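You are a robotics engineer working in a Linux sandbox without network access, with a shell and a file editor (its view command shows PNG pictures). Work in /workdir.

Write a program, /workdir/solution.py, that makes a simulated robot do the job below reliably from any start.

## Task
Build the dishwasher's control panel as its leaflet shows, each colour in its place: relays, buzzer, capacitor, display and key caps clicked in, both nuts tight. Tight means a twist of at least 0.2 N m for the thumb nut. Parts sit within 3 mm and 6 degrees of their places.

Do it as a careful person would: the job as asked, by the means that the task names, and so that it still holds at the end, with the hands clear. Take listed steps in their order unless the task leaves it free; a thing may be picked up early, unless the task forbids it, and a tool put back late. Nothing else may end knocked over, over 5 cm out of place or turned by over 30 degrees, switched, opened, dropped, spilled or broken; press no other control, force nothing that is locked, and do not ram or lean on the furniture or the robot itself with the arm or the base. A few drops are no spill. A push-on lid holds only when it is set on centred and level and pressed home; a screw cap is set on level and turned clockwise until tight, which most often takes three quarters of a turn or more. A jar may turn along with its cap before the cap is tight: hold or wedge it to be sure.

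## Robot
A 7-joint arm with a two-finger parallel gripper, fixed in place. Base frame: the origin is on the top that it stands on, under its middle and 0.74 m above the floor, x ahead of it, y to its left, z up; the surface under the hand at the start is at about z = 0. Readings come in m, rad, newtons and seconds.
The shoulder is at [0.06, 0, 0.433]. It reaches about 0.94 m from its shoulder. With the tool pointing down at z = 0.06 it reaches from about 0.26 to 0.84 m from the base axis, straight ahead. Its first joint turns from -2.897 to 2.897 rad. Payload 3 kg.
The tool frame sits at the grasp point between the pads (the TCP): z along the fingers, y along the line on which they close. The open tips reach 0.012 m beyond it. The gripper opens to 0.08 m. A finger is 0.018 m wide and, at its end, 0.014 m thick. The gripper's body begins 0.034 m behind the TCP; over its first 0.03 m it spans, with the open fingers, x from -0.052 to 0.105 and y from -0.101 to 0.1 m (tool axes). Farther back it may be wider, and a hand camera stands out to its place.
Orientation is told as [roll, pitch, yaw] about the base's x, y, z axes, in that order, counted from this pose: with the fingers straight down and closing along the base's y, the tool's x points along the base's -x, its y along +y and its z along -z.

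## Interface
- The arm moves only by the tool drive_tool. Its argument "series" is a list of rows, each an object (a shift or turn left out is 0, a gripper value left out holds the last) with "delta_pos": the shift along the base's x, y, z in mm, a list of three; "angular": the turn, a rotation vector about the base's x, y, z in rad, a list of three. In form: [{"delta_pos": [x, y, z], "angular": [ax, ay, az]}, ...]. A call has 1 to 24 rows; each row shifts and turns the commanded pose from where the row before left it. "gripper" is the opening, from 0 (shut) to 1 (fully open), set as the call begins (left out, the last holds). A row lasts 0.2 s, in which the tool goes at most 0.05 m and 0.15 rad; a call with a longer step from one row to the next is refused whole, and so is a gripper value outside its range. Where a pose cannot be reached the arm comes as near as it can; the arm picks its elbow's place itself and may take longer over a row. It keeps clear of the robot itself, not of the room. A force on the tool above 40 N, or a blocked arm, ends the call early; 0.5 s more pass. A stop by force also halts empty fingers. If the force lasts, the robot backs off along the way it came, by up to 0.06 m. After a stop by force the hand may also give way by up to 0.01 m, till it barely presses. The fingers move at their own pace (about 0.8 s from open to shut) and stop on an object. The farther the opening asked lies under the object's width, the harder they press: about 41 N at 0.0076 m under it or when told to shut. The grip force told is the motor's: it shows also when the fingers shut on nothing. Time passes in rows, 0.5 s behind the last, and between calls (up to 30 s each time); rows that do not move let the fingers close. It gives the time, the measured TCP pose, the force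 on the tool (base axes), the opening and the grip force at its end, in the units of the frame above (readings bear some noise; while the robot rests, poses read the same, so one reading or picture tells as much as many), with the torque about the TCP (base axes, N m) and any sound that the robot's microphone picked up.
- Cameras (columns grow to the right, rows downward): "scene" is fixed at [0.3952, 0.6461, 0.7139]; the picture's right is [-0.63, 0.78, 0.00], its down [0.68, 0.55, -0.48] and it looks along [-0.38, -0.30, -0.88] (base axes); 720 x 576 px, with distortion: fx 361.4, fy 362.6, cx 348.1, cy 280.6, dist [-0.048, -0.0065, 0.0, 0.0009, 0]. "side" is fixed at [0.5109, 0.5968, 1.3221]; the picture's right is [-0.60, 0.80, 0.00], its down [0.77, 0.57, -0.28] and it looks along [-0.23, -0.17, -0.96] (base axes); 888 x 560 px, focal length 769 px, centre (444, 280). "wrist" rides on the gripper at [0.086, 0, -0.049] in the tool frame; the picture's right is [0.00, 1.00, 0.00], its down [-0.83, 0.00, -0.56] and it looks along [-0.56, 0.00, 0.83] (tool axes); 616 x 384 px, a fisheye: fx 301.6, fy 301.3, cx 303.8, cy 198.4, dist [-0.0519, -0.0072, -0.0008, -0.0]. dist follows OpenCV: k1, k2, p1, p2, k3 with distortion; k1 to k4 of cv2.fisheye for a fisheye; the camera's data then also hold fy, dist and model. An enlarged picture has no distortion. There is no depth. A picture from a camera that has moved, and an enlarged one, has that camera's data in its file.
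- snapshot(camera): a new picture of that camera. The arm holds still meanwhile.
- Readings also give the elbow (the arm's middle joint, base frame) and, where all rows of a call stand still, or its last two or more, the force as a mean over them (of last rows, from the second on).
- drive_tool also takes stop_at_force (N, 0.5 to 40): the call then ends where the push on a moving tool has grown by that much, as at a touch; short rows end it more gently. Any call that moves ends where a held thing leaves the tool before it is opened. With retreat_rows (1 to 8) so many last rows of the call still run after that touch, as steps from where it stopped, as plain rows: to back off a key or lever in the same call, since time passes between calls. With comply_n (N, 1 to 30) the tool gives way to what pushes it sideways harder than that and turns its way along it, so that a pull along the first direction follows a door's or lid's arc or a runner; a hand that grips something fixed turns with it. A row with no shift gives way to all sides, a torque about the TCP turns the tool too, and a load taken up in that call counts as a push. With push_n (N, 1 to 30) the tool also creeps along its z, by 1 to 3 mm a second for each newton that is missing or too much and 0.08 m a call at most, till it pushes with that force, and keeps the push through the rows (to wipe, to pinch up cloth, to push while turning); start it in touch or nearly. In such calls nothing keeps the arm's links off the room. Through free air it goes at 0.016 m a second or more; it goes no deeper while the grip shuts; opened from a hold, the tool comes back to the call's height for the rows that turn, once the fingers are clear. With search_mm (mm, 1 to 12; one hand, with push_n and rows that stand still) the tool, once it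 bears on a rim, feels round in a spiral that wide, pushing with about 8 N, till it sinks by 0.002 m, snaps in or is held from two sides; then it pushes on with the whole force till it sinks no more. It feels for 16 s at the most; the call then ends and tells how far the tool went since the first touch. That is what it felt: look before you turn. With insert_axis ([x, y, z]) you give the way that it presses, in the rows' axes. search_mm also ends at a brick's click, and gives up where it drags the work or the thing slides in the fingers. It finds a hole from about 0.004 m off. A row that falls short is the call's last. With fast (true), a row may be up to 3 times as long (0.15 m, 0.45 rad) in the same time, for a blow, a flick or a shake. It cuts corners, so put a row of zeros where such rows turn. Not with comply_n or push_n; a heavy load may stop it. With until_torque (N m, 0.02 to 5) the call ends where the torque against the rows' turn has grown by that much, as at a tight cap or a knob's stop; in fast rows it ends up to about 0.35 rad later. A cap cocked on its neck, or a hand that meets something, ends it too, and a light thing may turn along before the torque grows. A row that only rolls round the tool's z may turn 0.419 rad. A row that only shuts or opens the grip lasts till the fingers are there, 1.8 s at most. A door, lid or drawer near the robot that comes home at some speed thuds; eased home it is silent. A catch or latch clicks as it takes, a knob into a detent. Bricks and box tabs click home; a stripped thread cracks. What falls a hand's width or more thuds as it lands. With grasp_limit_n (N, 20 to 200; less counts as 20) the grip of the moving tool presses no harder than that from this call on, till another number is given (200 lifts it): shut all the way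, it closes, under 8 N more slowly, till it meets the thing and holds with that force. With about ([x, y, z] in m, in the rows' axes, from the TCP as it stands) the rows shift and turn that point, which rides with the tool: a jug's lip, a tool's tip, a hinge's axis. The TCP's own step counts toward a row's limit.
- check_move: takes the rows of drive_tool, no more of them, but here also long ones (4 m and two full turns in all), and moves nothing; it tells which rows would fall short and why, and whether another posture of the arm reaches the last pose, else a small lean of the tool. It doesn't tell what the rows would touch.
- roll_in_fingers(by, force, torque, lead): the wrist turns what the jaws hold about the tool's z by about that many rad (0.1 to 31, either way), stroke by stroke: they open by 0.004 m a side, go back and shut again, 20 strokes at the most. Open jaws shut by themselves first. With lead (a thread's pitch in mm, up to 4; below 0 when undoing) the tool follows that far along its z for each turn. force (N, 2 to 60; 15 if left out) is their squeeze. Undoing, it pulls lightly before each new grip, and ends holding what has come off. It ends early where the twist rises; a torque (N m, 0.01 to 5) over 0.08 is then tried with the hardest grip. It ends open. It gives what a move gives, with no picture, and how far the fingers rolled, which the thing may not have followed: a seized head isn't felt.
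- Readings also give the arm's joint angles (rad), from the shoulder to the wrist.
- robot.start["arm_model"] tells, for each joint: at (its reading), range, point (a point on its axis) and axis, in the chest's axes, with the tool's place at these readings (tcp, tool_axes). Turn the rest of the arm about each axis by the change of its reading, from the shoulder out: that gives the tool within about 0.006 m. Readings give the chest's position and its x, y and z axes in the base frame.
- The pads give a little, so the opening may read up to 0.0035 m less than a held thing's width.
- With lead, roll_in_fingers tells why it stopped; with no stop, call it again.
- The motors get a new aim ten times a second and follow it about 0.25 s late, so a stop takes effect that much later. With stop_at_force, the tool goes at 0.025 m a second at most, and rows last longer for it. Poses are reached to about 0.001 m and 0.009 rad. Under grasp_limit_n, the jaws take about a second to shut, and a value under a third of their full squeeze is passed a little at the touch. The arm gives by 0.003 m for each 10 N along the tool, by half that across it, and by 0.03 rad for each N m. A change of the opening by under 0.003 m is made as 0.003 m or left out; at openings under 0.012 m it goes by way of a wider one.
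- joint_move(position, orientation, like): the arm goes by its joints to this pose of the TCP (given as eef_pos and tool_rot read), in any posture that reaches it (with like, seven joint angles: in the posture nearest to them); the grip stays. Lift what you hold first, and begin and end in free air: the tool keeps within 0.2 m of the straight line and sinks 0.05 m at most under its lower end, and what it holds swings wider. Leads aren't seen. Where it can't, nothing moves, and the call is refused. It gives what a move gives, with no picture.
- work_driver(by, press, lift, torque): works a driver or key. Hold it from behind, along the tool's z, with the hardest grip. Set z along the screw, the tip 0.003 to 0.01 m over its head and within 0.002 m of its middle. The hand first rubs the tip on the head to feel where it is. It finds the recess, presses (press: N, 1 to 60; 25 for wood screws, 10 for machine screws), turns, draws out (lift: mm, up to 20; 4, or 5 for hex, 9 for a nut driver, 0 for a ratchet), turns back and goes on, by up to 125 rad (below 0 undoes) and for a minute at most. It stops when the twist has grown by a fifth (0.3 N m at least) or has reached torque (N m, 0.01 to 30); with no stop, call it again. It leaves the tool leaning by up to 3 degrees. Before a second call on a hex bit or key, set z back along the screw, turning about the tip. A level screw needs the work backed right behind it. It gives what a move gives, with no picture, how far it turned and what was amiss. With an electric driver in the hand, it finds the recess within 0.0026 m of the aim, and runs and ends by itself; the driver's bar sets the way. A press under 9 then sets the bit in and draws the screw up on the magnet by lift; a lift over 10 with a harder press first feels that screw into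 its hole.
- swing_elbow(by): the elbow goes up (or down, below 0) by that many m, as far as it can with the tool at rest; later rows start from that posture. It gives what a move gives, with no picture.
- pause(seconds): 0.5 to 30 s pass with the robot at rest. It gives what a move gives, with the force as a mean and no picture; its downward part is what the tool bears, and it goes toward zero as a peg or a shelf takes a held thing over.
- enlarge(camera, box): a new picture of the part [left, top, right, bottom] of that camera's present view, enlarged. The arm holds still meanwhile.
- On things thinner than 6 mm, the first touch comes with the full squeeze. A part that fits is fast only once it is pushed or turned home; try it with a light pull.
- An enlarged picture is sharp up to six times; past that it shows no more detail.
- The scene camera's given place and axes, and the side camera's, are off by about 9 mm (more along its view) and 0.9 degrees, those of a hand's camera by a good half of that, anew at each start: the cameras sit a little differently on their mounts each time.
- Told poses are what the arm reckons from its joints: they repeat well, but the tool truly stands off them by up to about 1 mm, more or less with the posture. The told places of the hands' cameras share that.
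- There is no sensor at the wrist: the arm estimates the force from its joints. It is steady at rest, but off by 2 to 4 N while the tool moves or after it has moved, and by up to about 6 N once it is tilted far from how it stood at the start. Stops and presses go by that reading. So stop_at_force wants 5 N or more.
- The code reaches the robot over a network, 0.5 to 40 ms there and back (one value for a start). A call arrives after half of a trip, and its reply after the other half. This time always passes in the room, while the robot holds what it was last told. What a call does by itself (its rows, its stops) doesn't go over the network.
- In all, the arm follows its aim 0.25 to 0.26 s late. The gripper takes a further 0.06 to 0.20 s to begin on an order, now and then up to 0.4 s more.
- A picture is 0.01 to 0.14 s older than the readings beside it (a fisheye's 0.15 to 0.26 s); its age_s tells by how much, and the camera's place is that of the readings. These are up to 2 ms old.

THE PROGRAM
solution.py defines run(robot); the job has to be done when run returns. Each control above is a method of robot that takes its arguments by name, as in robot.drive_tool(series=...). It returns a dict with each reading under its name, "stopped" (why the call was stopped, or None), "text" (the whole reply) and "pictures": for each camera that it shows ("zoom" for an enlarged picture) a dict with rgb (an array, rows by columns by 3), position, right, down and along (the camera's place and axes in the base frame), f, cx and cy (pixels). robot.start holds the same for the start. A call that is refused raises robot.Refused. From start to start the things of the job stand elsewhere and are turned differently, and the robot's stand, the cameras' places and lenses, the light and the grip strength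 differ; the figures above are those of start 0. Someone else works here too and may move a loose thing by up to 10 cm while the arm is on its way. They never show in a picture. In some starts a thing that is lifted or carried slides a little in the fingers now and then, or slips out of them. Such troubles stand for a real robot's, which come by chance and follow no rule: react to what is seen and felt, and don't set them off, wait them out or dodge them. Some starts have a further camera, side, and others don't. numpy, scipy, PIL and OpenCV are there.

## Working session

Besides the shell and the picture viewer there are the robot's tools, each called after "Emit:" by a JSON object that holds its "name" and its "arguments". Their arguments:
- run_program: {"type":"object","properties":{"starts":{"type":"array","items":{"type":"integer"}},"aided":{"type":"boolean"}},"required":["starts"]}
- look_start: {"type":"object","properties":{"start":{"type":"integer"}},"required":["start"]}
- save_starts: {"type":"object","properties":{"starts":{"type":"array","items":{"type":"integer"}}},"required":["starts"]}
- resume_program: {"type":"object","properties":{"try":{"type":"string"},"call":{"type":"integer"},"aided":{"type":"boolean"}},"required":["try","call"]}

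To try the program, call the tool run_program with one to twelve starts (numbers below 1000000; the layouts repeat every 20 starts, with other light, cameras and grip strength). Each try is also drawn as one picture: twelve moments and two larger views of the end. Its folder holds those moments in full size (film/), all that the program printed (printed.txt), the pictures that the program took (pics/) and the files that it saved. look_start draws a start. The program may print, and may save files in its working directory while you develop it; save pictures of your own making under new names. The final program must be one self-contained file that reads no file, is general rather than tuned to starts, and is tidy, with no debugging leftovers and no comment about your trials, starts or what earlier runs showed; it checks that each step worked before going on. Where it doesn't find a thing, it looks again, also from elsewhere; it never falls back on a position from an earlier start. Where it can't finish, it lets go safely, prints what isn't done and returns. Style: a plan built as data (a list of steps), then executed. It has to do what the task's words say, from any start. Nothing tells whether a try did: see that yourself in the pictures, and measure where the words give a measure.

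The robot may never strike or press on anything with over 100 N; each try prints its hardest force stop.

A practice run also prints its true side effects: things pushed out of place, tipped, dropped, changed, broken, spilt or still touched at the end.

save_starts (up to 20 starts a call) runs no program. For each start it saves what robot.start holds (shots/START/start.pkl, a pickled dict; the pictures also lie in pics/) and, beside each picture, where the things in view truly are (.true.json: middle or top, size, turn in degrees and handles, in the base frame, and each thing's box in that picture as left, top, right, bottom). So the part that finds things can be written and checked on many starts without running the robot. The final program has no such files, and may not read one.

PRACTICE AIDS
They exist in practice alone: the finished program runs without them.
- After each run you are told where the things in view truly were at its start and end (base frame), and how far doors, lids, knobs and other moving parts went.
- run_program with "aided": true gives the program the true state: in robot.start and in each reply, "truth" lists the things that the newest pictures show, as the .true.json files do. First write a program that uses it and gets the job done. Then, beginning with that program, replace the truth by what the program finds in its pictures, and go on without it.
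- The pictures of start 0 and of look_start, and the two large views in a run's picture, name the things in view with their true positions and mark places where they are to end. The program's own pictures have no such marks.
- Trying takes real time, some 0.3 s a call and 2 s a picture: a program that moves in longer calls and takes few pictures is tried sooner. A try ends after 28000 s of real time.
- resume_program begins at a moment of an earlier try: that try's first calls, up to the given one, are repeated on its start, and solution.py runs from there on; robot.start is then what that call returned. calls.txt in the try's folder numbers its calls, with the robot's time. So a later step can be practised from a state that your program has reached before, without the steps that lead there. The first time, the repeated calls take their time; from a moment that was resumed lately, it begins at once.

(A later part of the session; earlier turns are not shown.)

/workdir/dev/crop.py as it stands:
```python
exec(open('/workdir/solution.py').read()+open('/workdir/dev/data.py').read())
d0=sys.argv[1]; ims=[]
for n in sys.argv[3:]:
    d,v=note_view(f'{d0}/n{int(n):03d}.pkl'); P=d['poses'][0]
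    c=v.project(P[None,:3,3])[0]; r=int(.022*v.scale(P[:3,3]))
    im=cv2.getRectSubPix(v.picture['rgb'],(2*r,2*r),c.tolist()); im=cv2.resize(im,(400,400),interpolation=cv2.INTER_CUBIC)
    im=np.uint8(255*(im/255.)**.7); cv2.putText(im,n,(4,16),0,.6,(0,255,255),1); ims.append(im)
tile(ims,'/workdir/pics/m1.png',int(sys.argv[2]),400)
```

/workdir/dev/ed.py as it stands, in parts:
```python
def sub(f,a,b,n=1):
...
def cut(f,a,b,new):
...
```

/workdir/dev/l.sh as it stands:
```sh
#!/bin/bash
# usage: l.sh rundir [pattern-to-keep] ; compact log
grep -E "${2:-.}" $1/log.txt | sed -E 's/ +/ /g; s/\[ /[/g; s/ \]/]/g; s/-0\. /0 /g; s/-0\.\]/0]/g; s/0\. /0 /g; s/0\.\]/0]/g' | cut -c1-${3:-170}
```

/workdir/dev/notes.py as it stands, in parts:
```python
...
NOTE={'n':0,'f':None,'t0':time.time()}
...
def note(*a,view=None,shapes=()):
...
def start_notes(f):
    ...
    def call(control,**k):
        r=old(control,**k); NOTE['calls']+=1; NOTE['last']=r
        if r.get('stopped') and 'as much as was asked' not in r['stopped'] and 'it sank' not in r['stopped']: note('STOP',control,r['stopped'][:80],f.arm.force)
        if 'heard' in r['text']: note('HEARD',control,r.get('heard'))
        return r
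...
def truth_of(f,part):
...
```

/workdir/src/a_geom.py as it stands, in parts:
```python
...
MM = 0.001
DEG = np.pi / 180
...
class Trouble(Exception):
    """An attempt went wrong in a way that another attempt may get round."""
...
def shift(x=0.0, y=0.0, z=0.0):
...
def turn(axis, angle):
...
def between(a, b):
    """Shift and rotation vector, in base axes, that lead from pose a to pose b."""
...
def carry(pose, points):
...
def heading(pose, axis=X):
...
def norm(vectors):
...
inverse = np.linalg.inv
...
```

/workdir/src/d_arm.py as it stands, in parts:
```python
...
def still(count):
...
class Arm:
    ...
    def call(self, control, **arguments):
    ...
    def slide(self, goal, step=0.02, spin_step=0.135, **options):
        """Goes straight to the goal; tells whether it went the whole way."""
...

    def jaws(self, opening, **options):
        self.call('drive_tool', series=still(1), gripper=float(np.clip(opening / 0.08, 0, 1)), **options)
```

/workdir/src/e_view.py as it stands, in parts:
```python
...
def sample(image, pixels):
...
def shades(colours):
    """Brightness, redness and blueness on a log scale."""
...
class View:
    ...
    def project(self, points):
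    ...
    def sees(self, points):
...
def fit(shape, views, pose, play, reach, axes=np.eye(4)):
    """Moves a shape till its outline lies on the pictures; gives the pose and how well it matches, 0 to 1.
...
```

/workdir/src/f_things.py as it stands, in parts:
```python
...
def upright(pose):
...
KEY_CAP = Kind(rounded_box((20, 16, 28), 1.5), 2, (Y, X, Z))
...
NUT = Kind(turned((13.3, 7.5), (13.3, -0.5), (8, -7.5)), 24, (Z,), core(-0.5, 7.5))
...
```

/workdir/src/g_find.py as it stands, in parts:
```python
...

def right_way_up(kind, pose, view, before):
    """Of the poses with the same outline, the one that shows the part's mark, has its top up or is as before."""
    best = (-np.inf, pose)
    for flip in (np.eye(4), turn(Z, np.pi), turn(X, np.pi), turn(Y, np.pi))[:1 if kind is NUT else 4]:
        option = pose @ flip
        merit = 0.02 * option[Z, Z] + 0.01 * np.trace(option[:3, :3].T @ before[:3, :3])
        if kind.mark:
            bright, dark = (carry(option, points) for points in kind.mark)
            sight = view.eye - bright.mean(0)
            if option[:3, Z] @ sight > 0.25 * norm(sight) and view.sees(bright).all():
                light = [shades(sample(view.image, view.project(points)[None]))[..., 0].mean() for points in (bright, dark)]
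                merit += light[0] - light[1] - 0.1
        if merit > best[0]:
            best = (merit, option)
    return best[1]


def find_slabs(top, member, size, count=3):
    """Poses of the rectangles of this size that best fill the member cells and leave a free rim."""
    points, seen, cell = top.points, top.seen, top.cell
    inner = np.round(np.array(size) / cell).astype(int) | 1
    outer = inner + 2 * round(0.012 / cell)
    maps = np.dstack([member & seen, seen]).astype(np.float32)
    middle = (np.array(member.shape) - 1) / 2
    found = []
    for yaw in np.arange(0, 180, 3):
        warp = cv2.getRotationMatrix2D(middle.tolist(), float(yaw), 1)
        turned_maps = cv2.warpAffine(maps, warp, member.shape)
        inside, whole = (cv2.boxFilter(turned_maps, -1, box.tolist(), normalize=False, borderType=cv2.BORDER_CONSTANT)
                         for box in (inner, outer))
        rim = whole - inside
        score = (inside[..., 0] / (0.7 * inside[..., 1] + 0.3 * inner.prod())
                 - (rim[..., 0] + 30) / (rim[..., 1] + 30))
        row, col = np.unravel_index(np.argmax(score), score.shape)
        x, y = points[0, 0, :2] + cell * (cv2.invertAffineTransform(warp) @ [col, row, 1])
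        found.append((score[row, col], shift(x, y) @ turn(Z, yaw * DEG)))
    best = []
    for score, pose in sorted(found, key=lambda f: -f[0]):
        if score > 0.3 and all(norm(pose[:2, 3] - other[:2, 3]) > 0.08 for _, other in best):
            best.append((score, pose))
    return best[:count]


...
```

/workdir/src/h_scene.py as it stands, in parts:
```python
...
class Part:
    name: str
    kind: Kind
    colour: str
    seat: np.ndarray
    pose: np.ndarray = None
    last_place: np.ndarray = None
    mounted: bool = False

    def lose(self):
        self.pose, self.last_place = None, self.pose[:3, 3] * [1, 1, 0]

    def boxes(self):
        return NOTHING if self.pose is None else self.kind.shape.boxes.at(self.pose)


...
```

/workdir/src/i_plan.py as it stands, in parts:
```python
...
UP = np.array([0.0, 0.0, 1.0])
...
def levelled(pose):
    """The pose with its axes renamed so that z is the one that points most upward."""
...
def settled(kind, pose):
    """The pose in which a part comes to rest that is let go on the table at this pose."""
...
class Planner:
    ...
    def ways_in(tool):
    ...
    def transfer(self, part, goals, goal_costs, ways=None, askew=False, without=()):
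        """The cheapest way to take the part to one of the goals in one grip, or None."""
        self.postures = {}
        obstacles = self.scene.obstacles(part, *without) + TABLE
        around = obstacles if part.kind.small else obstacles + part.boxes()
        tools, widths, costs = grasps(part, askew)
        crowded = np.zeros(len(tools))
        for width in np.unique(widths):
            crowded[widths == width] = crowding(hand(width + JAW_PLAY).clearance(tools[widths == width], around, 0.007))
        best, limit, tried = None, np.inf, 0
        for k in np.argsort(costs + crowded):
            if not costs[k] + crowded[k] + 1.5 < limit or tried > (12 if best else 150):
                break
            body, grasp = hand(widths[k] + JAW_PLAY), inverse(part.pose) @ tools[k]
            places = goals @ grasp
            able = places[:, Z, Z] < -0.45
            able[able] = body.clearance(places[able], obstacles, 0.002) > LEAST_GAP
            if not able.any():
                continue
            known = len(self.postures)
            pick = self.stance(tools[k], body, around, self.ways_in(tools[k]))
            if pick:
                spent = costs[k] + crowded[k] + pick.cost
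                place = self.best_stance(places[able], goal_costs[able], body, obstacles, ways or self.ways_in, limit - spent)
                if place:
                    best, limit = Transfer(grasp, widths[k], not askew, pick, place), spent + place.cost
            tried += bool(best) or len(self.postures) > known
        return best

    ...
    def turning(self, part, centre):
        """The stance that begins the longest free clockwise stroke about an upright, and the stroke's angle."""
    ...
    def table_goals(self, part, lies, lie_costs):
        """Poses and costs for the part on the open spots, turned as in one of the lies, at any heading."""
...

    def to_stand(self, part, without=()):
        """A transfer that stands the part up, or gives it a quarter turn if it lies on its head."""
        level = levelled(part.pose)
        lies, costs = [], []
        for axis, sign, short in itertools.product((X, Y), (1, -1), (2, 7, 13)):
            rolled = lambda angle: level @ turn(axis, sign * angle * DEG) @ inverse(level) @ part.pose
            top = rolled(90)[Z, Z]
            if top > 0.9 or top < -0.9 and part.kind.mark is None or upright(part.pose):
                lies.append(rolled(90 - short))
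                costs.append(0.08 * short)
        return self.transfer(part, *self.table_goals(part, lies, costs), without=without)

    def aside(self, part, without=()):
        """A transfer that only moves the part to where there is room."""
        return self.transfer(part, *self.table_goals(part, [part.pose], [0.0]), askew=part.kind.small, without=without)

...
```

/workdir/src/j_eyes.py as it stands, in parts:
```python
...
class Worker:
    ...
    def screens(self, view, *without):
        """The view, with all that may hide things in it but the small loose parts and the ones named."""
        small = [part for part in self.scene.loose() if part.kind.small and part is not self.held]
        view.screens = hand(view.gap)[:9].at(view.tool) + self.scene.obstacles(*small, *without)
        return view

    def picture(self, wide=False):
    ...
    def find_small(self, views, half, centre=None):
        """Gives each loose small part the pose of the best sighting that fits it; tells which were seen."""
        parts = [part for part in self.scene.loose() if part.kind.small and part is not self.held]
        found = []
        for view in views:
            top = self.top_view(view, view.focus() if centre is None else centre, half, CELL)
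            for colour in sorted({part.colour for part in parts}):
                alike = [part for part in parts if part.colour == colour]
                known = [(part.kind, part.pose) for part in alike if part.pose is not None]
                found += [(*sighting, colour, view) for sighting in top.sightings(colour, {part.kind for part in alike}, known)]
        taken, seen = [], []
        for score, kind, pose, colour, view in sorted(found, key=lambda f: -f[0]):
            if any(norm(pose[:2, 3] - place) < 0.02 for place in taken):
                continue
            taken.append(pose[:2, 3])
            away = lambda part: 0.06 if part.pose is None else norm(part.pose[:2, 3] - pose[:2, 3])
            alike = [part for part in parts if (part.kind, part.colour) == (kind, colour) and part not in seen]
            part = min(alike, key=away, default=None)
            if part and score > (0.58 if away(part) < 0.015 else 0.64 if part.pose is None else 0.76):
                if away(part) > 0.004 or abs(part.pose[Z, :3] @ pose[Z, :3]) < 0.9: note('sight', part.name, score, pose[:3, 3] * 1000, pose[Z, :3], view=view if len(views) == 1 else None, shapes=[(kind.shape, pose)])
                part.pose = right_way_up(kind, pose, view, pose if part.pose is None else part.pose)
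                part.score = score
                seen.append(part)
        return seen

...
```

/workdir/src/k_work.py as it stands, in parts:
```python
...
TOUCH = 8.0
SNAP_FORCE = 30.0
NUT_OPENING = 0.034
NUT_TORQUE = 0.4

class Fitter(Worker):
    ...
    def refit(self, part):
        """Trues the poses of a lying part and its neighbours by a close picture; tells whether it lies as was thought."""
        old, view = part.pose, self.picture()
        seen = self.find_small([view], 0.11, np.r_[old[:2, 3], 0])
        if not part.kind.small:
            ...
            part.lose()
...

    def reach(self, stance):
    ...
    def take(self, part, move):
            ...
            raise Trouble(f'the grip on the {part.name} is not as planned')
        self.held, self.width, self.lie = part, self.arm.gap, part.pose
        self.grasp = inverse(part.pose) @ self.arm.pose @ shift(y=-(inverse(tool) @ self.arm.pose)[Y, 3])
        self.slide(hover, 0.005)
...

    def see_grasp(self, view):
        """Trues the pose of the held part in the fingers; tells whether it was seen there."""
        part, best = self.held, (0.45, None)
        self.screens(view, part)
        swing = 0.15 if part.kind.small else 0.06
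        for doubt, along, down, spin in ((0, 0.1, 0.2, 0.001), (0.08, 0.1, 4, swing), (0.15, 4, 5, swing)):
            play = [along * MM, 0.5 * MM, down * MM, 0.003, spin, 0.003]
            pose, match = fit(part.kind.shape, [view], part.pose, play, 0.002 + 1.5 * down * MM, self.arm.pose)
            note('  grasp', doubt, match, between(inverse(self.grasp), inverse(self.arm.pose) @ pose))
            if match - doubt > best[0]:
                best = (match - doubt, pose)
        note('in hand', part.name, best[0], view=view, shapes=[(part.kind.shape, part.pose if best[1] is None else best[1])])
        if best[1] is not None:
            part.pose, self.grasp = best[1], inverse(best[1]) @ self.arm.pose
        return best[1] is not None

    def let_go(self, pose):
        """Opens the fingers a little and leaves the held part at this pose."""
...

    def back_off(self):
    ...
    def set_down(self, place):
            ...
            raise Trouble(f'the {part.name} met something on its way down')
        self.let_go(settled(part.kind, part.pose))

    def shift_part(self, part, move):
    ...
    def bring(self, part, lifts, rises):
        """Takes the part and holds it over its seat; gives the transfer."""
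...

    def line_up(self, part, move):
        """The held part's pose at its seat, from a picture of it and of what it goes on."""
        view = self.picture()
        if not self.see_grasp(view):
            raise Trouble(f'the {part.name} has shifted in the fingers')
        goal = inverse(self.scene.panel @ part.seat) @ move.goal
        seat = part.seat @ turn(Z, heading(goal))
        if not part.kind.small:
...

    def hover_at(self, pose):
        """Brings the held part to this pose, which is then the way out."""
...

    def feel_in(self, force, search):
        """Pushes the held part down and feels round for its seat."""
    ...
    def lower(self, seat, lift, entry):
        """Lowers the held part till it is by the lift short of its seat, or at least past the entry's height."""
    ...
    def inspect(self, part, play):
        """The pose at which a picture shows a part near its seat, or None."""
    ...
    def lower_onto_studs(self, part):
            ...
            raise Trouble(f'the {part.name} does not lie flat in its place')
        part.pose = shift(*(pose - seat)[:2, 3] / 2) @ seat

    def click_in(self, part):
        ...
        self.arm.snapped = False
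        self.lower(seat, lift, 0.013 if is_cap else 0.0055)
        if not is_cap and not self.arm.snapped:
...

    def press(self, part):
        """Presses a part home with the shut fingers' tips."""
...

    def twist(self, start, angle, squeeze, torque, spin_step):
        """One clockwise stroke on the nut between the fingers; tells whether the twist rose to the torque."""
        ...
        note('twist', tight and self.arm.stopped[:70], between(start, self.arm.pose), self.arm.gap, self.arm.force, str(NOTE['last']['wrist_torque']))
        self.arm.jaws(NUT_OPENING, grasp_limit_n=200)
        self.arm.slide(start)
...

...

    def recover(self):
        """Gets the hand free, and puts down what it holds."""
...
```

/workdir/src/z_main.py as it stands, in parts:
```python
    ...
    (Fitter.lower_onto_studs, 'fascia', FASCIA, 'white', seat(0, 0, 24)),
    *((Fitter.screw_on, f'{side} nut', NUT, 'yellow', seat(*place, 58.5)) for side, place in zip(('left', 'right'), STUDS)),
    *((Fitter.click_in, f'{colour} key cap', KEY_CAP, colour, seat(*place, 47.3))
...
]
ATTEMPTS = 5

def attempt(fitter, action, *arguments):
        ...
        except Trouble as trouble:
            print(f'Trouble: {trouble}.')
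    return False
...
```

```bash
cd /workdir && PYTHONPATH=dev python3 - <<'E'
from ed import *
# ---- which end is up
cut('src/g_find.py','def right_way_up','def find_slabs','''def right_way_up(kind, pose, view, before):
    """Of the poses with the same outline, the one that shows the part's mark, or is as before, or has its top up."""
    best = (-np.inf, pose)
    for flip in (np.eye(4), turn(Z, np.pi), turn(X, np.pi), turn(Y, np.pi))[:1 if kind is NUT else 4]:
        option = pose @ flip
        merit = 0.01 * option[Z, Z]
        if before is not None:
            merit += 0.02 * option[:3, Z] @ before[:3, Z] + 0.01 * option[:3, X] @ before[:3, X]
        if kind.mark:
            bright, dark = (carry(option, points) for points in kind.mark)
            sight = view.eye - bright.mean(0)
            if option[:3, Z] @ sight > 0.25 * norm(sight) and view.sees(bright).all():
                light = [shades(sample(view.image, view.project(points)[None]))[..., 0].mean() for points in (bright, dark)]
                merit += light[0] - light[1] - 0.1
        if merit > best[0]:
            best = (merit, option)
    return best[1]


''')
sub('src/j_eyes.py','right_way_up(kind, pose, view, pose if part.pose is None else part.pose)','right_way_up(kind, pose, view, part.pose)')
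sub('src/h_scene.py','''    mounted: bool = False

    def lose(self):
        self.pose, self.last_place = None, self.pose[:3, 3] * [1, 1, 0]
''','''    top_known: bool = False
    in_seat: bool = False
    mounted: bool = False

    def lose(self):
        self.pose, self.last_place = None, self.pose[:3, 3] * [1, 1, 0]
        self.top_known = self.in_seat = False

    def aloft(self):
        """Whether it lies on something higher than the table."""
        return self.pose is not None and carry(self.pose, self.kind.points)[:, Z].min() > 0.004
''')
cut('src/i_plan.py','    def to_stand','    def aside','''    def to_stand(self, part, without=()):
        """A transfer that stands the part up, or lays it down if it stands on its head."""
        level = levelled(part.pose)
        either_end = not (part.top_known or part.kind.mark)
        shortfalls = (7, 20, 32) if upright(part.pose) and part.kind is KEY_CAP else (2, 7, 13)
        lies, costs = [], []
        for axis, sign, short in itertools.product((X, Y), (1, -1), shortfalls):
            rolled = lambda angle: level @ turn(axis, sign * angle * DEG) @ inverse(level) @ part.pose
            top = rolled(90)[Z, Z]
            if top > 0.7 or top < -0.7 and either_end or upright(part.pose):
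                lies.append(rolled(90 - short))
                costs.append(short / max(shortfalls))
        return self.transfer(part, *self.table_goals(part, lies, costs), without=without)

''')
sub('src/i_plan.py','''            pick = self.stance(tools[k], body, around, self.ways_in(tools[k]))
''','''            pick = self.stance(tools[k], body, around, lift_outs if part.aloft() else self.ways_in(tools[k]))
''')
sub('src/i_plan.py','''        best, limit, tried = None, np.inf, 0
''','''        best, limit, tried = None, np.inf, 0
        lift_outs = np.outer((0.035, 0.024) if part.kind.small else (0.05,), UP)
''')
sub('src/j_eyes.py','''if part.kind.small and part is not self.held]
        found''','''if part.kind.small and part is not self.held and not part.aloft()]
        found''')
# ---- work
sub('src/k_work.py','''        old, view = part.pose, self.picture()
''','''        if part.in_seat:
            return True
        old, view = part.pose, self.picture()
''')
sub('src/k_work.py','''        self.held, self.width, self.lie = part, self.arm.gap, part.pose
''','''        self.held, self.width, self.lie, part.in_seat = part, self.arm.gap, part.pose, False
''')
cut('src/k_work.py','    def see_grasp','    def let_go','''    def see_grasp(self, view):
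        """Trues the pose of the held part in the fingers, taking it to have slid only if the picture clearly says so."""
        part, best = self.held, (0.45, self.held.pose)
        self.screens(view, part)
        swing = 0.15 if part.kind.small else 0.06
        for doubt, along, down, spin in ((0, 0.1, 0.3, 0.001), (0.1, 1.5, 3, 0.001), (0.2, 4, 5, swing)):
            play = [along * MM, 0.5 * MM, down * MM, 0.003, spin, 0.003]
            pose, match = fit(part.kind.shape, [view], part.pose, play, 0.002 + 1.5 * down * MM, self.arm.pose)
            note('  grasp', doubt, match, between(inverse(self.grasp), inverse(self.arm.pose) @ pose))
            if match - doubt > best[0]:
                best = (match - doubt, pose)
        note('in hand', part.name, best[0], between(inverse(self.grasp), inverse(self.arm.pose) @ best[1]), view=view, shapes=[(part.kind.shape, best[1])])
        part.pose, self.grasp = best[1], inverse(best[1]) @ self.arm.pose

''')
sub('src/k_work.py','''        self.let_go(settled(part.kind, part.pose))
''','''        pose = settled(part.kind, part.pose)
        if pose[Z, Z] < -0.9 and part.kind.small and not (part.top_known or part.kind.mark):
            pose = pose @ turn(X, np.pi)
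        self.let_go(pose)
''')
cut('src/k_work.py','    def line_up','    def hover_at','''    def line_up(self, part, move):
        """Looks at the held part; gives its pose at its seat."""
        self.see_grasp(self.picture())
        seat = self.scene.panel @ part.seat
        return seat @ turn(Z, heading(inverse(seat) @ move.goal))

''')
sub('src/k_work.py','''        part.pose = shift(*(pose - seat)[:2, 3] / 2) @ seat
''','')
cut('src/k_work.py','        self.lower(seat, lift, 0.013','    def press','''        self.lower(seat, lift, 0.013 if is_cap else 0.0035)
        if not is_cap and not self.arm.snapped:
            self.feel_in(SNAP_FORCE, 3)
            note('down', between(seat, part.pose))
        self.let_go(seat)
        part.in_seat = True
        if not self.arm.snapped:
            self.press(part)
        note('clicked', part.name, self.arm.snapped, truth_of(self, part))
        if not self.arm.snapped:
            if not part.kind.mark:
                part.pose, part.top_known = seat @ turn(X, np.pi), True
            raise Trouble(f'the {part.name} does not click in this way round')

''')
cut('src/k_work.py','    def twist','    def recover','''    def twist(self, start, angle, torque, spin_step=0.135):
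        """One clockwise stroke on the nut between the fingers; tells whether the twist rose by the torque."""
        self.arm.jaws(0)
        if not 0.022 < self.arm.gap < 0.029:
            raise Trouble('the nut is not between the fingers')
        self.arm.slide(shift(z=-0.0015) @ start @ turn(Z, angle), spin_step=spin_step, until_torque=torque)
        rose = 'torque grew' in self.arm.stopped
        note('twist', rose, between(start, self.arm.pose), self.arm.gap, self.arm.force)
        self.arm.jaws(NUT_OPENING)
        self.arm.slide(start)
        return rose

    def screw_on(self, part):
        if not part.in_seat:
            move = self.bring(part, (0.006,), (0.028, 0.02))
            seat = self.line_up(part, move)
            self.hover_at(shift(z=0.024) @ seat)
            self.lower(seat, 0.003, 0.0105)
            self.let_go(seat)
            part.in_seat = True
        stance, angle = self.planner.turning(part, part.pose[:3, 3] + 0.0115 * UP)
        self.arm.jaws(NUT_OPENING)
        self.reach(stance)
        self.way_out = stance.hover
        self.slide(stance.tool, 0.002, stop_at_force=TOUCH)
        rises = []
        while sum(rises[-4:]) < 3 and rises.count(False) * angle < MOST_TURNING:
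            rises.append(self.twist(stance.tool, angle, NUT_TORQUE))
        self.twist(stance.tool, min(angle, 1.4), 2 * NUT_TORQUE, 0.06)
        self.back_off()
        pose = self.inspect(part, [0.0003, 0.0003, 0.004, 0, 0, 0])
        note('nut', ''.join(str(int(r)) for r in rises), truth_of(self, part))
        if pose is None:
            part.lose()
        if pose is None or pose[Z, 3] - part.pose[Z, 3] > 0.002:
            raise Trouble(f'the {part.name} is not screwed down')

''')
sub('src/k_work.py',', grasp_limit_n=200','')
sub('src/k_work.py','NUT_TORQUE = 0.4','NUT_TORQUE = 0.3\nMOST_TURNING = 50.0')
sub('src/d_arm.py','''    def jaws(self, opening, **options):
        self.call('drive_tool', series=still(1), gripper=float(np.clip(opening / 0.08, 0, 1)), **options)''','''    def jaws(self, opening):
        self.call('drive_tool', series=still(1), gripper=float(np.clip(opening / 0.08, 0, 1)))''')
sub('src/z_main.py','seat(*place, 58.5)','seat(*place, 57.5)')
sub('src/z_main.py','ATTEMPTS = 5','ATTEMPTS = 8')
sub('src/z_main.py',"""            print(f'Trouble: {trouble}.')""","""            note('TROUBLE', str(trouble), '%.0fs' % (time.time() - NOTE['t0']))""")
sub('dev/notes.py',"""and 'it sank' not in r['stopped']:""","""and 'it sank' not in r['stopped'] and 'torque grew' not in r['stopped']:""")
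sub('dev/notes.py',"""if 'heard' in r['text']: note""","""if 'heard' in r['text'] and r.get('heard')!='snap': note""")
E
python3 dev/build.py dev/notes.py
```

```text
1879 lines
```

Emit:
{"name": "run_program", "arguments": {"starts": [0,1,19,5], "aided": true}}

```text
start 0: the program ran to its end; ended at 1716 s after 982 calls; force stops 0; side effects: none; picture: runs/022_start0/film.png
truly, at the start (base frame, m): circuit board middle [0.071, 0.61, 0.012], turned -130.0 degrees; panel fascia middle [0.211, 0.058, 0.021], turned -90.0 degrees; black relay middle [0.324, 0.573, 0.011], turned 19.0 degrees; blue relay middle [0.275, 0.591, 0.011], turned 25.0 degrees; orange relay middle [0.231, 0.698, 0.011], turned -1.0 degrees; display module middle [0.338, 0.185, 0.012], turned -53.0 degrees; round buzzer middle [0.341, 0.497, 0.008], turned -146.0 degrees; brown capacitor middle [0.388, 0.663, 0.007], turned -128.0 degrees; red key cap middle [0.38, 0.121, 0.008], turned 151.0 degrees; white key cap middle [0.392, 0.037, 0.008], turned -149.0 degrees; yellow key cap middle [0.41, 0.505, 0.008], turned -8.0 degrees; purple key cap middle [0.465, 0.072, 0.008], turned -154.0 degrees; green key cap middle [0.429, 0.248, 0.008], turned 176.0 degrees; thumb nut middle [0.363, 0.345, 0.008], turned 86.0 degrees; thumb nut middle [0.532, 0.105, 0.008], turned 177.0 degrees
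truly, at the end (base frame, m): circuit board middle [0.243, 0.399, 0.03], turned -90.0 degrees; panel fascia middle [0.243, 0.4, 0.045], turned -90.0 degrees; black relay middle [0.264, 0.493, 0.031], turned 91.0 degrees; blue relay middle [0.264, 0.463, 0.031], turned 90.0 degrees; orange relay middle [0.264, 0.433, 0.031], turned -91.0 degrees; display module middle [0.22, 0.471, 0.033], turned -90.0 degrees; round buzzer middle [0.264, 0.353, 0.029], turned 154.0 degrees; brown capacitor middle [0.264, 0.316, 0.031], turned -150.0 degrees; red key cap middle [0.22, 0.421, 0.047], turned 89.0 degrees; white key cap middle [0.22, 0.391, 0.047], turned 89.0 degrees; yellow key cap middle [0.22, 0.361, 0.047], turned -89.0 degrees; purple key cap middle [0.22, 0.331, 0.047], turned -89.0 degrees; green key cap middle [0.22, 0.301, 0.047], turned -90.0 degrees; thumb nut middle [0.239, 0.518, 0.058], turned -7.0 degrees; thumb nut middle [0.261, 0.282, 0.057], turned 76.0 degrees; panel leaflet middle [0.573, 0.405, 0.133], turned -90.0 degrees
The control panel is built.

start 1: the program ran to its end; ended at 1778 s after 1016 calls; force stops 0; side effects: none; picture: runs/022_start1/film.png
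truly, at the start (base frame, m): circuit board middle [0.362, 0.1, 0.012], turned -124.0 degrees; panel fascia middle [-0.1, -0.325, 0.021], turned -150.0 degrees; black relay middle [0.296, -0.231, 0.011], turned -56.0 degrees; blue relay middle [0.52, -0.204, 0.011], turned 98.0 degrees; orange relay middle [0.384, -0.161, 0.011], turned -108.0 degrees; display module middle [0.241, -0.334, 0.012], turned -35.0 degrees; round buzzer middle [0.487, 0.069, 0.008], turned 44.0 degrees; brown capacitor middle [0.516, -0.015, 0.007], turned 138.0 degrees; red key cap middle [0.084, -0.359, 0.008], turned 152.0 degrees; white key cap middle [0.173, -0.378, 0.008], turned -124.0 degrees; yellow key cap middle [0.421, -0.092, 0.008], turned -76.0 degrees; purple key cap middle [0.099, -0.419, 0.008], turned -53.0 degrees; green key cap middle [0.122, -0.519, 0.008], turned -24.0 degrees; thumb nut middle [0.006, -0.473, 0.008], turned 15.0 degrees; thumb nut middle [-0.03, -0.52, 0.008], turned -20.0 degrees
truly, at the end (base frame, m): circuit board middle [0.172, -0.171, 0.03], turned -135.0 degrees; panel fascia middle [0.172, -0.171, 0.045], turned -135.0 degrees; black relay middle [0.253, -0.12, 0.031], turned -135.0 degrees; orange relay middle [0.21, -0.162, 0.031], turned -135.0 degrees; display module middle [0.206, -0.104, 0.033], turned -135.0 degrees; red key cap middle [0.171, -0.139, 0.047], turned -135.0 degrees; white key cap middle [0.15, -0.161, 0.047], turned -135.0 degrees; yellow key cap middle [0.128, -0.182, 0.047], turned -136.0 degrees; purple key cap middle [0.107, -0.203, 0.047], turned 45.0 degrees; green key cap middle [0.086, -0.224, 0.047], turned 48.0 degrees; thumb nut middle [0.252, -0.086, 0.058], turned -119.0 degrees; thumb nut middle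 [0.101, -0.268, 0.057], turned -163.0 degrees; panel leaflet middle [0.37, -0.416, 0.133], turned -135.0 degrees
The control panel is built.

start 19: the program ran to its end; ended at 1999 s after 1188 calls; force stops 0; side effects: none; picture: runs/022_start19/film.png
truly, at the start (base frame, m): circuit board middle [0.146, 0.817, 0.012], turned -179.0 degrees; panel fascia middle [0.37, -0.05, 0.021], turned -175.0 degrees; black relay middle [0.059, 0.551, 0.011], turned -61.0 degrees; blue relay middle [0.28, 0.589, 0.011], turned 58.0 degrees; orange relay middle [0.116, 0.577, 0.011], turned 120.0 degrees; display module middle [0.304, 0.451, 0.012], turned 90.0 degrees; round buzzer middle [0.245, 0.382, 0.008], turned 121.0 degrees; brown capacitor middle [0.25, 0.479, 0.007], turned 110.0 degrees; red key cap middle [0.236, 0.072, 0.008], turned -48.0 degrees; white key cap middle [0.241, 0.284, 0.008], turned -41.0 degrees; yellow key cap middle [0.302, 0.376, 0.008], turned 114.0 degrees; purple key cap middle [0.329, 0.129, 0.008], turned -137.0 degrees; green key cap middle [0.328, 0.322, 0.008], turned 4.0 degrees; thumb nut middle [0.329, 0.202, 0.008], turned -153.0 degrees; thumb nut middle [0.258, 0.2, 0.008], turned 66.0 degrees; panel leaflet middle [0.472, 0.35, 0.133], turned -90.0 degrees
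truly, at the end (base frame, m): circuit board middle [0.143, 0.35, 0.03], turned -90.0 degrees; panel fascia middle [0.143, 0.351, 0.045], turned -90.0 degrees; black relay middle [0.163, 0.444, 0.031], turned -90.0 degrees; blue relay middle [0.163, 0.414, 0.031], turned -90.0 degrees; orange relay middle [0.163, 0.384, 0.031], turned 91.0 degrees; display module middle [0.119, 0.422, 0.033], turned -90.0 degrees; round buzzer middle [0.164, 0.304, 0.029], turned -13.0 degrees; brown capacitor middle [0.164, 0.267, 0.031], turned -74.0 degrees; red key cap middle [0.119, 0.372, 0.047], turned -90.0 degrees; white key cap middle [0.12, 0.342, 0.047], turned 91.0 degrees; yellow key cap middle [0.12, 0.312, 0.047], turned -88.0 degrees; purple key cap middle [0.12, 0.282, 0.047], turned 91.0 degrees; green key cap middle [0.12, 0.252, 0.047], turned -88.0 degrees; thumb nut middle [0.139, 0.468, 0.058], turned 119.0 degrees; thumb nut middle [0.161, 0.232, 0.057], turned -25.0 degrees; panel leaflet middle [0.472, 0.35, 0.133], turned -90.0 degrees
The control panel is built.

start 5: the program ran to its end; ended at 254 s after 141 calls; force stops 0; side effects: none; picture: runs/022_start5/film.png
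truly, at the start (base frame, m): circuit board middle [0.079, 0.507, 0.012], turned 70.0 degrees; panel fascia middle [0.215, -0.1, 0.021], turned -102.0 degrees; black relay middle [0.377, 0.476, 0.011], turned -44.0 degrees; blue relay middle [0.4, 0.391, 0.011], turned -27.0 degrees; orange relay middle [0.285, 0.557, 0.011], turned 95.0 degrees; display module middle [0.327, 0.321, 0.012], turned 105.0 degrees; round buzzer middle [0.304, 0.504, 0.008], turned 14.0 degrees; brown capacitor middle [0.162, 0.2, 0.007], turned -140.0 degrees; red key cap middle [0.373, 0.085, 0.008], turned 155.0 degrees; white key cap middle [0.418, -0.068, 0.008], turned -98.0 degrees; yellow key cap middle [0.387, 0.29, 0.008], turned 36.0 degrees; purple key cap middle [0.453, -0.018, 0.008], turned 14.0 degrees; green key cap middle [0.358, 0.195, 0.008], turned -119.0 degrees; thumb nut middle [0.418, -0.121, 0.008], turned 176.0 degrees; thumb nut middle [0.348, 0.001, 0.008], turned -92.0 degrees
truly, at the end (base frame, m): circuit board middle [0.242, 0.251, 0.03], turned -90.0 degrees; panel fascia middle [0.215, -0.1, 0.021], turned -102.0 degrees; black relay middle [0.263, 0.345, 0.031], turned 90.0 degrees; blue relay middle [0.263, 0.315, 0.031], turned 90.0 degrees; orange relay middle [0.263, 0.285, 0.031], turned -91.0 degrees; display module middle [0.327, 0.321, 0.012], turned 105.0 degrees; round buzzer middle [0.263, 0.205, 0.029], turned -120.0 degrees; brown capacitor middle [0.162, 0.2, 0.007], turned -140.0 degrees; red key cap middle [0.373, 0.085, 0.008], turned 155.0 degrees; white key cap middle [0.418, -0.068, 0.008], turned -98.0 degrees; yellow key cap middle [0.387, 0.29, 0.008], turned 36.0 degrees; purple key cap middle [0.453, -0.018, 0.008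], turned 14.0 degrees; green key cap middle [0.358, 0.195, 0.008], turned -119.0 degrees; thumb nut middle [0.418, -0.121, 0.008], turned 176.0 degrees; thumb nut middle [0.348, 0.001, 0.008], turned -92.0 degrees; panel leaflet middle [0.572, 0.25, 0.133], turned -90.0 degrees
Not mounted: capacitor, display, fascia, left nut, right nut, red key cap, white key cap, yellow key cap, purple key cap, green key cap
```

```bash
cd /workdir; for s in 0 1 19 5; do echo "== $s"; dev/l.sh runs/022_start$s 'survey|TROUBLE|STOP|HEARD|REFUSED|PRINT| nut [01]|clicked.*False|seated' 150 | grep -v 'not click in' | sed -E 's/REFUSED.*/REFUSED/; s/\(.(red|white|yellow|purple|green) key cap., //'; done
```

```text
== 0
c25 sight left nut 0.7911 [362.8 345.8 7.4] [0 0 1.]
c25 sight right nut 0.7654 [531.3 103.8 7.6] [0 0 1.]
c29 survey [242.3 400.4 0.1] -90 [2.4 -2.4 -3.4]mm [-0.3 0.4 0.1]deg [] 61s
c52 #4 seated circuit board 0.6683 [0 -0.3 0.7]mm [0.1 -0.2 0.1]deg
c269 #25 seated fascia 0.64 [-0.2 0.3 0.4]mm [0.3 -0.5 0]deg
c275 #26 refit left nut 0.8346 [0.8 0.7 0.6]mm [0 0 0]deg
c279 grip left nut 0.026 0.02654 [-0.4 -0.2 0.3]mm [0.1 0.2 -0.2]deg
c285 #27 in hand left nut 0.7556 [0 -0.3 -0.2]mm [0 0 0]deg
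c287 lower left nut 0.003 stopped in row 8: th [0.4 -0.1 13.4]mm [-0.1 0 -0.1]deg [-1.3 -0.4 -0.5]
c289 lower left nut 0.003 stopped in row 3: th [1. -0.8 8.4]mm [-0.3 0.3 -0.2]deg [-0.4 -2.2 0]
c371 #28 seated left nut 0.7776 [-0.5 0.2 0.1]mm [0 0 0]deg
c372 nut 00000000100000111 [('thumb nut', [0.239, 0.518, 0.058], -7.0, 0)]
c378 #29 refit right nut 0.8531 [-0.2 -0.3 1.1]mm [0 0 0]deg
c382 grip right nut 0.026 0.02654 [0.7 -0.2 0]mm [0.2 0 -0.2]deg
c388 #30 in hand right nut 0.7422 [0 -0.4 0.3]mm [0 0 0]deg
c390 lower right nut 0.003 stopped in row 10: t [-0.8 -0.2 8.4]mm [-0.1 -0.1 0]deg [-1.6 -1.3 0]
c468 #31 seated right nut 0.7948 [0.6 -0.2 -0.2]mm [0 0 0]deg
c469 nut 0000000000100111 [('thumb nut', [0.261, 0.282, 0.057], 76.0, 0)]
c578 TROUBLE the white key cap could not be brought to its seat 936s
c649 clicked white key cap False [[0.221, 0.391, 0.047], 90.0, 180)]
c658 REFUSED
c791 STOP joint_move the held thing left the tool; the commanded pose is now the measured one [-0.1 -0.7 -0.4]
c791 TROUBLE the purple key cap slipped out of the fingers 1266s
c823 clicked purple key cap False [[0.22, 0.331, 0.047], 90.0, 180)]
c859 STOP joint_move the held thing left the tool; the commanded pose is now the measured one [1.5 -1.8 -1.2]
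c859 TROUBLE the purple key cap slipped out of the fingers 1337s
c873 REFUSED
c980 PRINT The control panel is built. 1472s
== 1
c25 sight left nut 0.926 [5.1 -471.1 7.5] [0 0 1.]
c25 sight right nut 0.8685 [-30.9 -519. 7.5] [0 0 1.]
c25 survey [171.6 -170.7 -0.3] -135 [3.6 0.5 3.9]mm [-0.2 0.5 0.2]deg [] 52s
c51 #3 seated circuit board 0.7347 [0.1 -0.5 0.4]mm [0.1 0.2 -0.1]deg
c83 STOP drive_tool stopped in row 8: the held thing left the tool; the commanded pose is now the me [-1.8 -0.1 -0.4]
c83 TROUBLE the blue relay slipped out of the fingers 127s
c122 clicked blue relay False [('blue relay', [0.233, -0.14, 0.033], -135.0, 103)]
c239 STOP drive_tool stopped in row 8: the held thing left the tool; the commanded pose is now the me [-1.9 0.2 -1.1]
c239 TROUBLE the capacitor slipped out of the fingers 332s
c329 TROUBLE there is no free way 437s
c387 #35 seated fascia 0.6099 [-0.1 1. -0.4]mm [-0.5 -0.3 -0.1]deg
c393 #36 refit left nut 0.9656 [-0.9 0.3 1.3]mm [0 0 0]deg
c397 grip left nut 0.0254 0.02654 [0.1 -0.4 0.3]mm [0.1 -0.1 0]deg
c403 #37 in hand left nut 0.7786 [0 -0.8 0.4]mm [0 0 0]deg
c405 lower left nut 0.003 stopped in row 9: th [2.1 0.3 9.1]mm [0.3 -0.1 0.3]deg [0 1.9 0.2]
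c485 #38 seated left nut 0.7064 [0.4 0 0.2]mm [0 0 0]deg
c486 nut 0000000000000111 [('thumb nut', [0.252, -0.086, 0.058], -119.0, 0)]
c493 #39 refit right nut 0.9769 [-0.6 0.3 0.4]mm [0 0 0]deg
c497 grip right nut 0.0254 0.02654 [-0.2 0.4 -0.1]mm [0 0 -0.2]deg
c498 STOP drive_tool stopped in row 7: the held thing left the tool; the commanded pose is now the me [-0.8 -0.6 -0.8]
c498 TROUBLE the right nut slipped out of the fingers 718s
c503 #40 sight right nut 0.8708 [-30.8 -518.8 7.6] [0 0 1.]
c509 #41 refit right nut 0.6598 [1.3 -1.5 1.]mm [0 0 0]deg
c513 grip right nut 0.0256 0.02654 [-0.7 0 0.4]mm [-0.1 0 -0.1]deg
c520 #42 in hand right nut 0.7322 [0.1 0.5 0.6]mm [0 0 0]deg
c522 lower right nut 0.003 stopped in row 10: t [-0.4 -0.2 8.2]mm [0.1 0 -0.1]deg [-0.9 0 -0.1]
c601 #43 seated right nut 0.6742 [0.6 -0.1 0.3]mm [0 0 0]deg
c602 nut 0000000000000111 [('thumb nut', [0.101, -0.268, 0.057], -163.0, 0)]
c652 clicked red key cap False [[0.171, -0.139, 0.047], -134.0, 180)]
c794 REFUSED
c833 clicked yellow key cap False [[0.128, -0.181, 0.047], -135.0, 180)]
c1015 PRINT The control panel is built. 1533s
== 19
c28 sight left nut 0.7849 [327.7 202.4 7.5] [0 0 1.]
c28 sight right nut 0.7441 [256.5 200.8 7.4] [0 0 1.]
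c28 survey [141.7 349.8 0.1] -89.96 [-2.4 2. 11.8]mm [0.2 0.4 0.5]deg [] 55s
c53 #3 seated circuit board 0.7341 [-0.4 -0.5 0.2]mm [-0.1 0.3 0.1]deg
c197 REFUSED
c245 STOP joint_move the held thing left the tool; the commanded pose is now the measured one [0.6 -0.6 -0.5]
c245 TROUBLE the fascia slipped out of the fingers 364s
c279 #24 seated fascia 0.5565 [-0.6 -0.2 -0.3]mm [0 -0.7 -0.1]deg
c284 #25 refit left nut 0.8647 [-1.3 -0.5 1.2]mm [0 0 0]deg
c288 grip left nut 0.0262 0.02654 [-0.3 0.1 0]mm [-0.1 -0.1 0.1]deg
c295 #26 in hand left nut 0.7359 [0 -0.3 0.4]mm [0 0 0]deg
c297 lower left nut 0.003 stopped in row 7: th [-0.6 0 13.8]mm [0 0 0.2]deg [0.6 0.9 -0.6]
c299 lower left nut 0.003 stopped in row 4: th [0.1 1.5 8.6]mm [-0.1 -0.2 -0.1]deg [1. 1.6 1.5]
c389 #27 seated left nut 0.7238 [0.4 0.5 0.1]mm [0 0 0]deg
c390 nut 0010000100010001011 [('thumb nut', [0.139, 0.468, 0.058], 119.0, 0)]
c397 #28 refit right nut 0.8667 [-0.5 2.7 0.5]mm [0 0 0]deg
c401 grip right nut 0.0258 0.02654 [-0.2 0.1 0.4]mm [0.1 0.2 0.1]deg
c407 #29 in hand right nut 0.7488 [0 0.2 -0.1]mm [0 0 0]deg
c409 lower right nut 0.003 stopped in row 8: th [-0.4 -0.1 14.6]mm [0.1 -0.2 0.1]deg [2.1 0.1 -0.7]
c411 lower right nut 0.003 stopped in row 2: th [3. 1. 9.3]mm [0 0.1 0.1]deg [1.7 0.9 1.1]
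c597 #30 seated right nut 0.6855 [0.6 0 -0.1]mm [0 0 0]deg
c598 nut 1001000010010010000000000000000001010100111 [('thumb nut', [0.161, 0.232, 0.057], -25.0, 0)]
c610 REFUSED
c648 clicked red key cap False [[0.12, 0.372, 0.047], -92.0, 180)]
c738 REFUSED
c739 REFUSED
c740 REFUSED
c741 REFUSED
c742 REFUSED
c747 TROUBLE the white key cap met something on its way down 1245s
c808 clicked white key cap False [[0.119, 0.342, 0.047], -90.0, 180)]
c930 REFUSED
c958 REFUSED
c1027 REFUSED
c1049 STOP joint_move the held thing left the tool; the commanded pose is now the measured one [0 0.3 -0.4]
c1049 TROUBLE the green key cap slipped out of the fingers 1613s
c1063 REFUSED
c1085 REFUSED
c1103 clicked green key cap False [[0.119, 0.252, 0.047], 90.0, 180)]
c1176 PRINT The control panel is built. 1776s
== 5
c26 sight left nut 0.7906 [347.5 1.6 7.4] [0 0 1.]
c26 sight right nut 0.75 [417.6 -121.1 7.4] [0 0 1.]
c26 survey [242.1 250.3 -0.2] -89.93 [1.9 2.5 4.9]mm [0.4 0.9 -0.3]deg [] 51s
c49 #3 seated circuit board 0.694 [0.2 0.7 0.9]mm [0.2 0.1 0.1]deg
c137 TROUBLE there is no way to take the capacitor 208s
c137 TROUBLE there is no way to take the capacitor 212s
c137 TROUBLE there is no way to take the capacitor 217s
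c137 TROUBLE there is no way to take the capacitor 222s
c137 TROUBLE there is no way to take the capacitor 227s
c137 TROUBLE there is no way to take the capacitor 232s
c137 TROUBLE there is no way to take the capacitor 237s
c137 TROUBLE there is no way to take the capacitor 242s
c141 PRINT Not mounted: capacitor, display, fascia, left nut, right nut, red key cap, white key cap, yellow key cap, purple key cap, green key cap 256
```

```bash
cd /workdir && K='refit|grip|sight|set down|TROUBLE|lower|press|clicked|in hand'; dev/l.sh runs/022_start1 "$K" 135 | awk -F'[c ]' '$2>=78 && $2<=200' | grep -v orange; echo; dev/l.sh runs/022_start0 "$K" 135 | awk -F'[c ]' '($2>=470 && $2<=600) || ($2>=780 && $2<=880)'
```

```text
c78 #6 refit blue relay 0.9825 [-0.1 -0.2 0]mm [0 0 -1.4]deg
c82 grip blue relay 0.0272 0.028 [0.4 0.2 0.1]mm [0.2 0 0]deg
c83 TROUBLE the blue relay slipped out of the fingers 127s
c89 #7 sight blue relay 0.8543 [518.8 -174.7 10.5] [0 0 1.]
c94 #8 refit blue relay 0.9842 [0.1 -0.3 -0.8]mm [0 0 0.2]deg
c98 grip blue relay 0.0272 0.028 [0.2 0 -0.2]mm [0.3 -0.1 -0.2]deg
c106 #9 in hand blue relay 0.7675 [-1.8 -0.1 0.8]mm [0 0 0]deg
c108 lower blue relay 0 stopped in row 14: t [0.3 -0.3 4.1]mm [0.1 0 0]deg [-1. -1.4 0]
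c110 lower blue relay 0 [-0.9 -2.1 0.5]mm [0.2 1.1 1.]deg [-0.5 0.5 4.1]
c120 press stopped in row 16: the force on the tool changed by as much [0.3 -0.5 3.6]mm [-0.2 0 0.1]deg [-0.5 -1. -1.]
c122 clicked blue relay False [('blue relay', [0.233, -0.14, 0.033], -135.0, 103)]
c122 TROUBLE the blue relay does not click in this way round 199s
c131 grip blue relay 0.027 0.028 [-0.2 0.1 0.2]mm [0 0 0]deg
c138 #10 in hand blue relay 0.5799 [-0.1 -0.7 -0.9]mm [0 0 0]deg
c139 set down blue relay [-0.1 0.2 0.1]mm [0 -0.3 -0.1]deg 13
c149 #11 sight blue relay 0.6134 [391.6 198.3 10.9] [0 0 1.]
c149 #12 refit blue relay 0.6134 [-6.1 0.4 0.9]mm [69.5 -76.6 87.1]deg
c156 #13 refit blue relay 0.8763 [-3.3 2.1 -0.2]mm [0 0 65.6]deg
c163 #14 refit blue relay 0.9968 [0.3 -0.2 -0.2]mm [0 0 -0.3]deg
c167 grip blue relay 0.0274 0.028 [0.2 0.1 -0.3]mm [0.2 -0.1 0.2]deg
c174 #15 in hand blue relay 0.9276 [0 -0.6 0]mm [0 0 0]deg
c176 lower blue relay -3.469e-18 stopped in row 15: t [0 -0.1 1.5]mm [-0.1 -0.1 -0.1]deg [-0.4 -0.2 -0.9]
c180 clicked blue relay True [('blue relay', [0.232, -0.141, 0.031], -135.0, 0)]

c475 #32 refit red key cap 0.9882 [-1.2 -1.1 -0.4]mm [0 0 -0.2]deg
c479 grip red key cap 0.0191 0.02 [0.2 0.1 0]mm [0.1 -0.2 0.2]deg
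c486 #33 in hand red key cap 0.9372 [0 -0.1 -0.4]mm [0 0 0]deg
c487 set down red key cap [-0.1 0 -0.8]mm [0.1 0.1 0.2]deg 13
c496 #34 refit red key cap 0.9732 [0.6 3.4 -0.5]mm [0 0 0.2]deg
c500 grip red key cap 0.0152 0.016 [0.1 0.5 0.3]mm [0 -0.1 -0.3]deg
c506 #35 in hand red key cap 0.8307 [-1.5 0.1 -0.4]mm [0 0 0]deg
c508 lower red key cap 0.008 [0.2 0.4 7.6]mm [-0.1 0.1 0.1]deg [0 0.4 -0.7]
c515 press stopped in row 21: the force on the tool changed by as much [0 0.5 0]mm [0 0 -0.1]deg [-0.3 -0.9 2.3]
c517 clicked red key cap True [('red key cap', [0.22, 0.422, 0.047], 89.0, 0)]
c522 #36 refit white key cap 0 [0 0 0]mm [0 0 0]deg
c525 #37 sight white key cap 0.8217 [392.2 38.1 9.8] [-1. 0 0]
c530 #38 refit white key cap 0 [0 0 0]mm [0 0 0]deg
c533 #39 sight white key cap 0.745 [391.2 37.6 7.8] [0 1. 0]
c538 #40 refit white key cap 0 [0 0 0]mm [0 0 0]deg
c541 #41 sight white key cap 0.7856 [391.9 38.1 9.8] [-1. 0 0]
c546 #42 refit white key cap 0 [0 0 0]mm [0 0 0]deg
c549 #43 sight white key cap 0.7601 [392. 38. 9.7] [-1. 0 0]
c554 #44 refit white key cap 0 [0 0 0]mm [0 0 0]deg
c557 #45 sight white key cap 0.8123 [392. 38.2 9.8] [-1. 0 0]
c562 #46 refit white key cap 0 [0 0 0]mm [0 0 0]deg
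c565 #47 sight white key cap 0.7626 [391.6 37.6 7.8] [0 1. 0]
c570 #48 refit white key cap 0 [0 0 0]mm [0 0 0]deg
c573 #49 sight white key cap 0.7642 [391.9 37.9 9.8] [-1. 0 0]
c578 #50 refit white key cap 0 [0 0 0]mm [0 0 0]deg
c578 TROUBLE the white key cap could not be brought to its seat 936s
c581 #51 sight white key cap 0.8014 [392. 38.2 9.8] [-1. 0 0]
c586 #52 refit white key cap 0 [0 0 0]mm [0 0 0]deg
c589 #53 sight white key cap 0.7582 [391.4 37.6 7.8] [0 1. 0]
c594 #54 refit white key cap 0 [0 0 0]mm [0 0 0]deg
c597 #55 sight white key cap 0.7457 [391.3 37.5 7.8] [0 1. 0]
c783 #72 refit purple key cap 0.8181 [-0.8 -0.1 -0.1]mm [0 0 0.9]deg
c787 grip purple key cap 0.0189 0.02 [0.2 -0.1 0]mm [0.1 0 0.1]deg
c791 TROUBLE the purple key cap slipped out of the fingers 1266s
c795 #73 sight purple key cap 0.7574 [326.9 -21.1 13.8] [0 0 1.]
c801 #74 refit purple key cap 0.9658 [-0.8 0.3 -0.3]mm [0 0 -0.7]deg
c805 grip purple key cap 0.0152 0.016 [-0.2 -0.1 0.3]mm [0 -0.2 0.2]deg
c812 #75 in hand purple key cap 0.8612 [-1. 0.1 -0.3]mm [0 0 0]deg
c814 lower purple key cap 0.008 [-0.1 0.4 7.8]mm [0.2 0.1 -0.1]deg [-0.5 0.3 -2.5]
c821 press stopped in row 22: the force on the tool changed by as much [0.3 0.2 -0.3]mm [0.1 0 -0.1]deg [0.1 -2.8 8.6]
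c823 clicked purple key cap False [('purple key cap', [0.22, 0.331, 0.047], 90.0, 180)]
c823 TROUBLE the purple key cap does not click in this way round 1299s
c830 grip purple key cap 0.0147 0.016 [0 -0.4 0.3]mm [0 -0.1 0]deg
c837 #76 in hand purple key cap 0.8811 [-3.2 -0.4 1.]mm [0 0 0]deg
c838 set down purple key cap [-0.1 0.2 -0.1]mm [-0.1 0.1 0.3]deg 32
c846 #77 sight purple key cap 0.9097 [53.8 382.8 9.2] [-1. 0 0]
c846 #78 refit purple key cap 0.9097 [-8. 1.8 -0.8]mm [0 0 2.6]deg
c851 #79 refit purple key cap 0.8632 [0.1 0 -0.7]mm [0 0 0.1]deg
c855 grip purple key cap 0.015 0.016 [0.2 -0.1 -0.1]mm [0.1 0.1 0.2]deg
c859 TROUBLE the purple key cap slipped out of the fingers 1337s
c863 #80 sight purple key cap 0.7637 [60.1 408.3 7.9] [0 1. 0]
c868 #81 refit purple key cap 0.9832 [-1.2 -1.2 -0.1]mm [0 0 -0.4]deg
c872 grip purple key cap 0.0191 0.02 [-0.1 0 0.1]mm [0.2 0 -0.1]deg
c878 #82 in hand purple key cap 0.9468 [0 -0.5 -0.2]mm [0 0 0]deg
c879 set down purple key cap [0 0.2 -0.4]mm [-0.1 -0.3 0]deg 13
```

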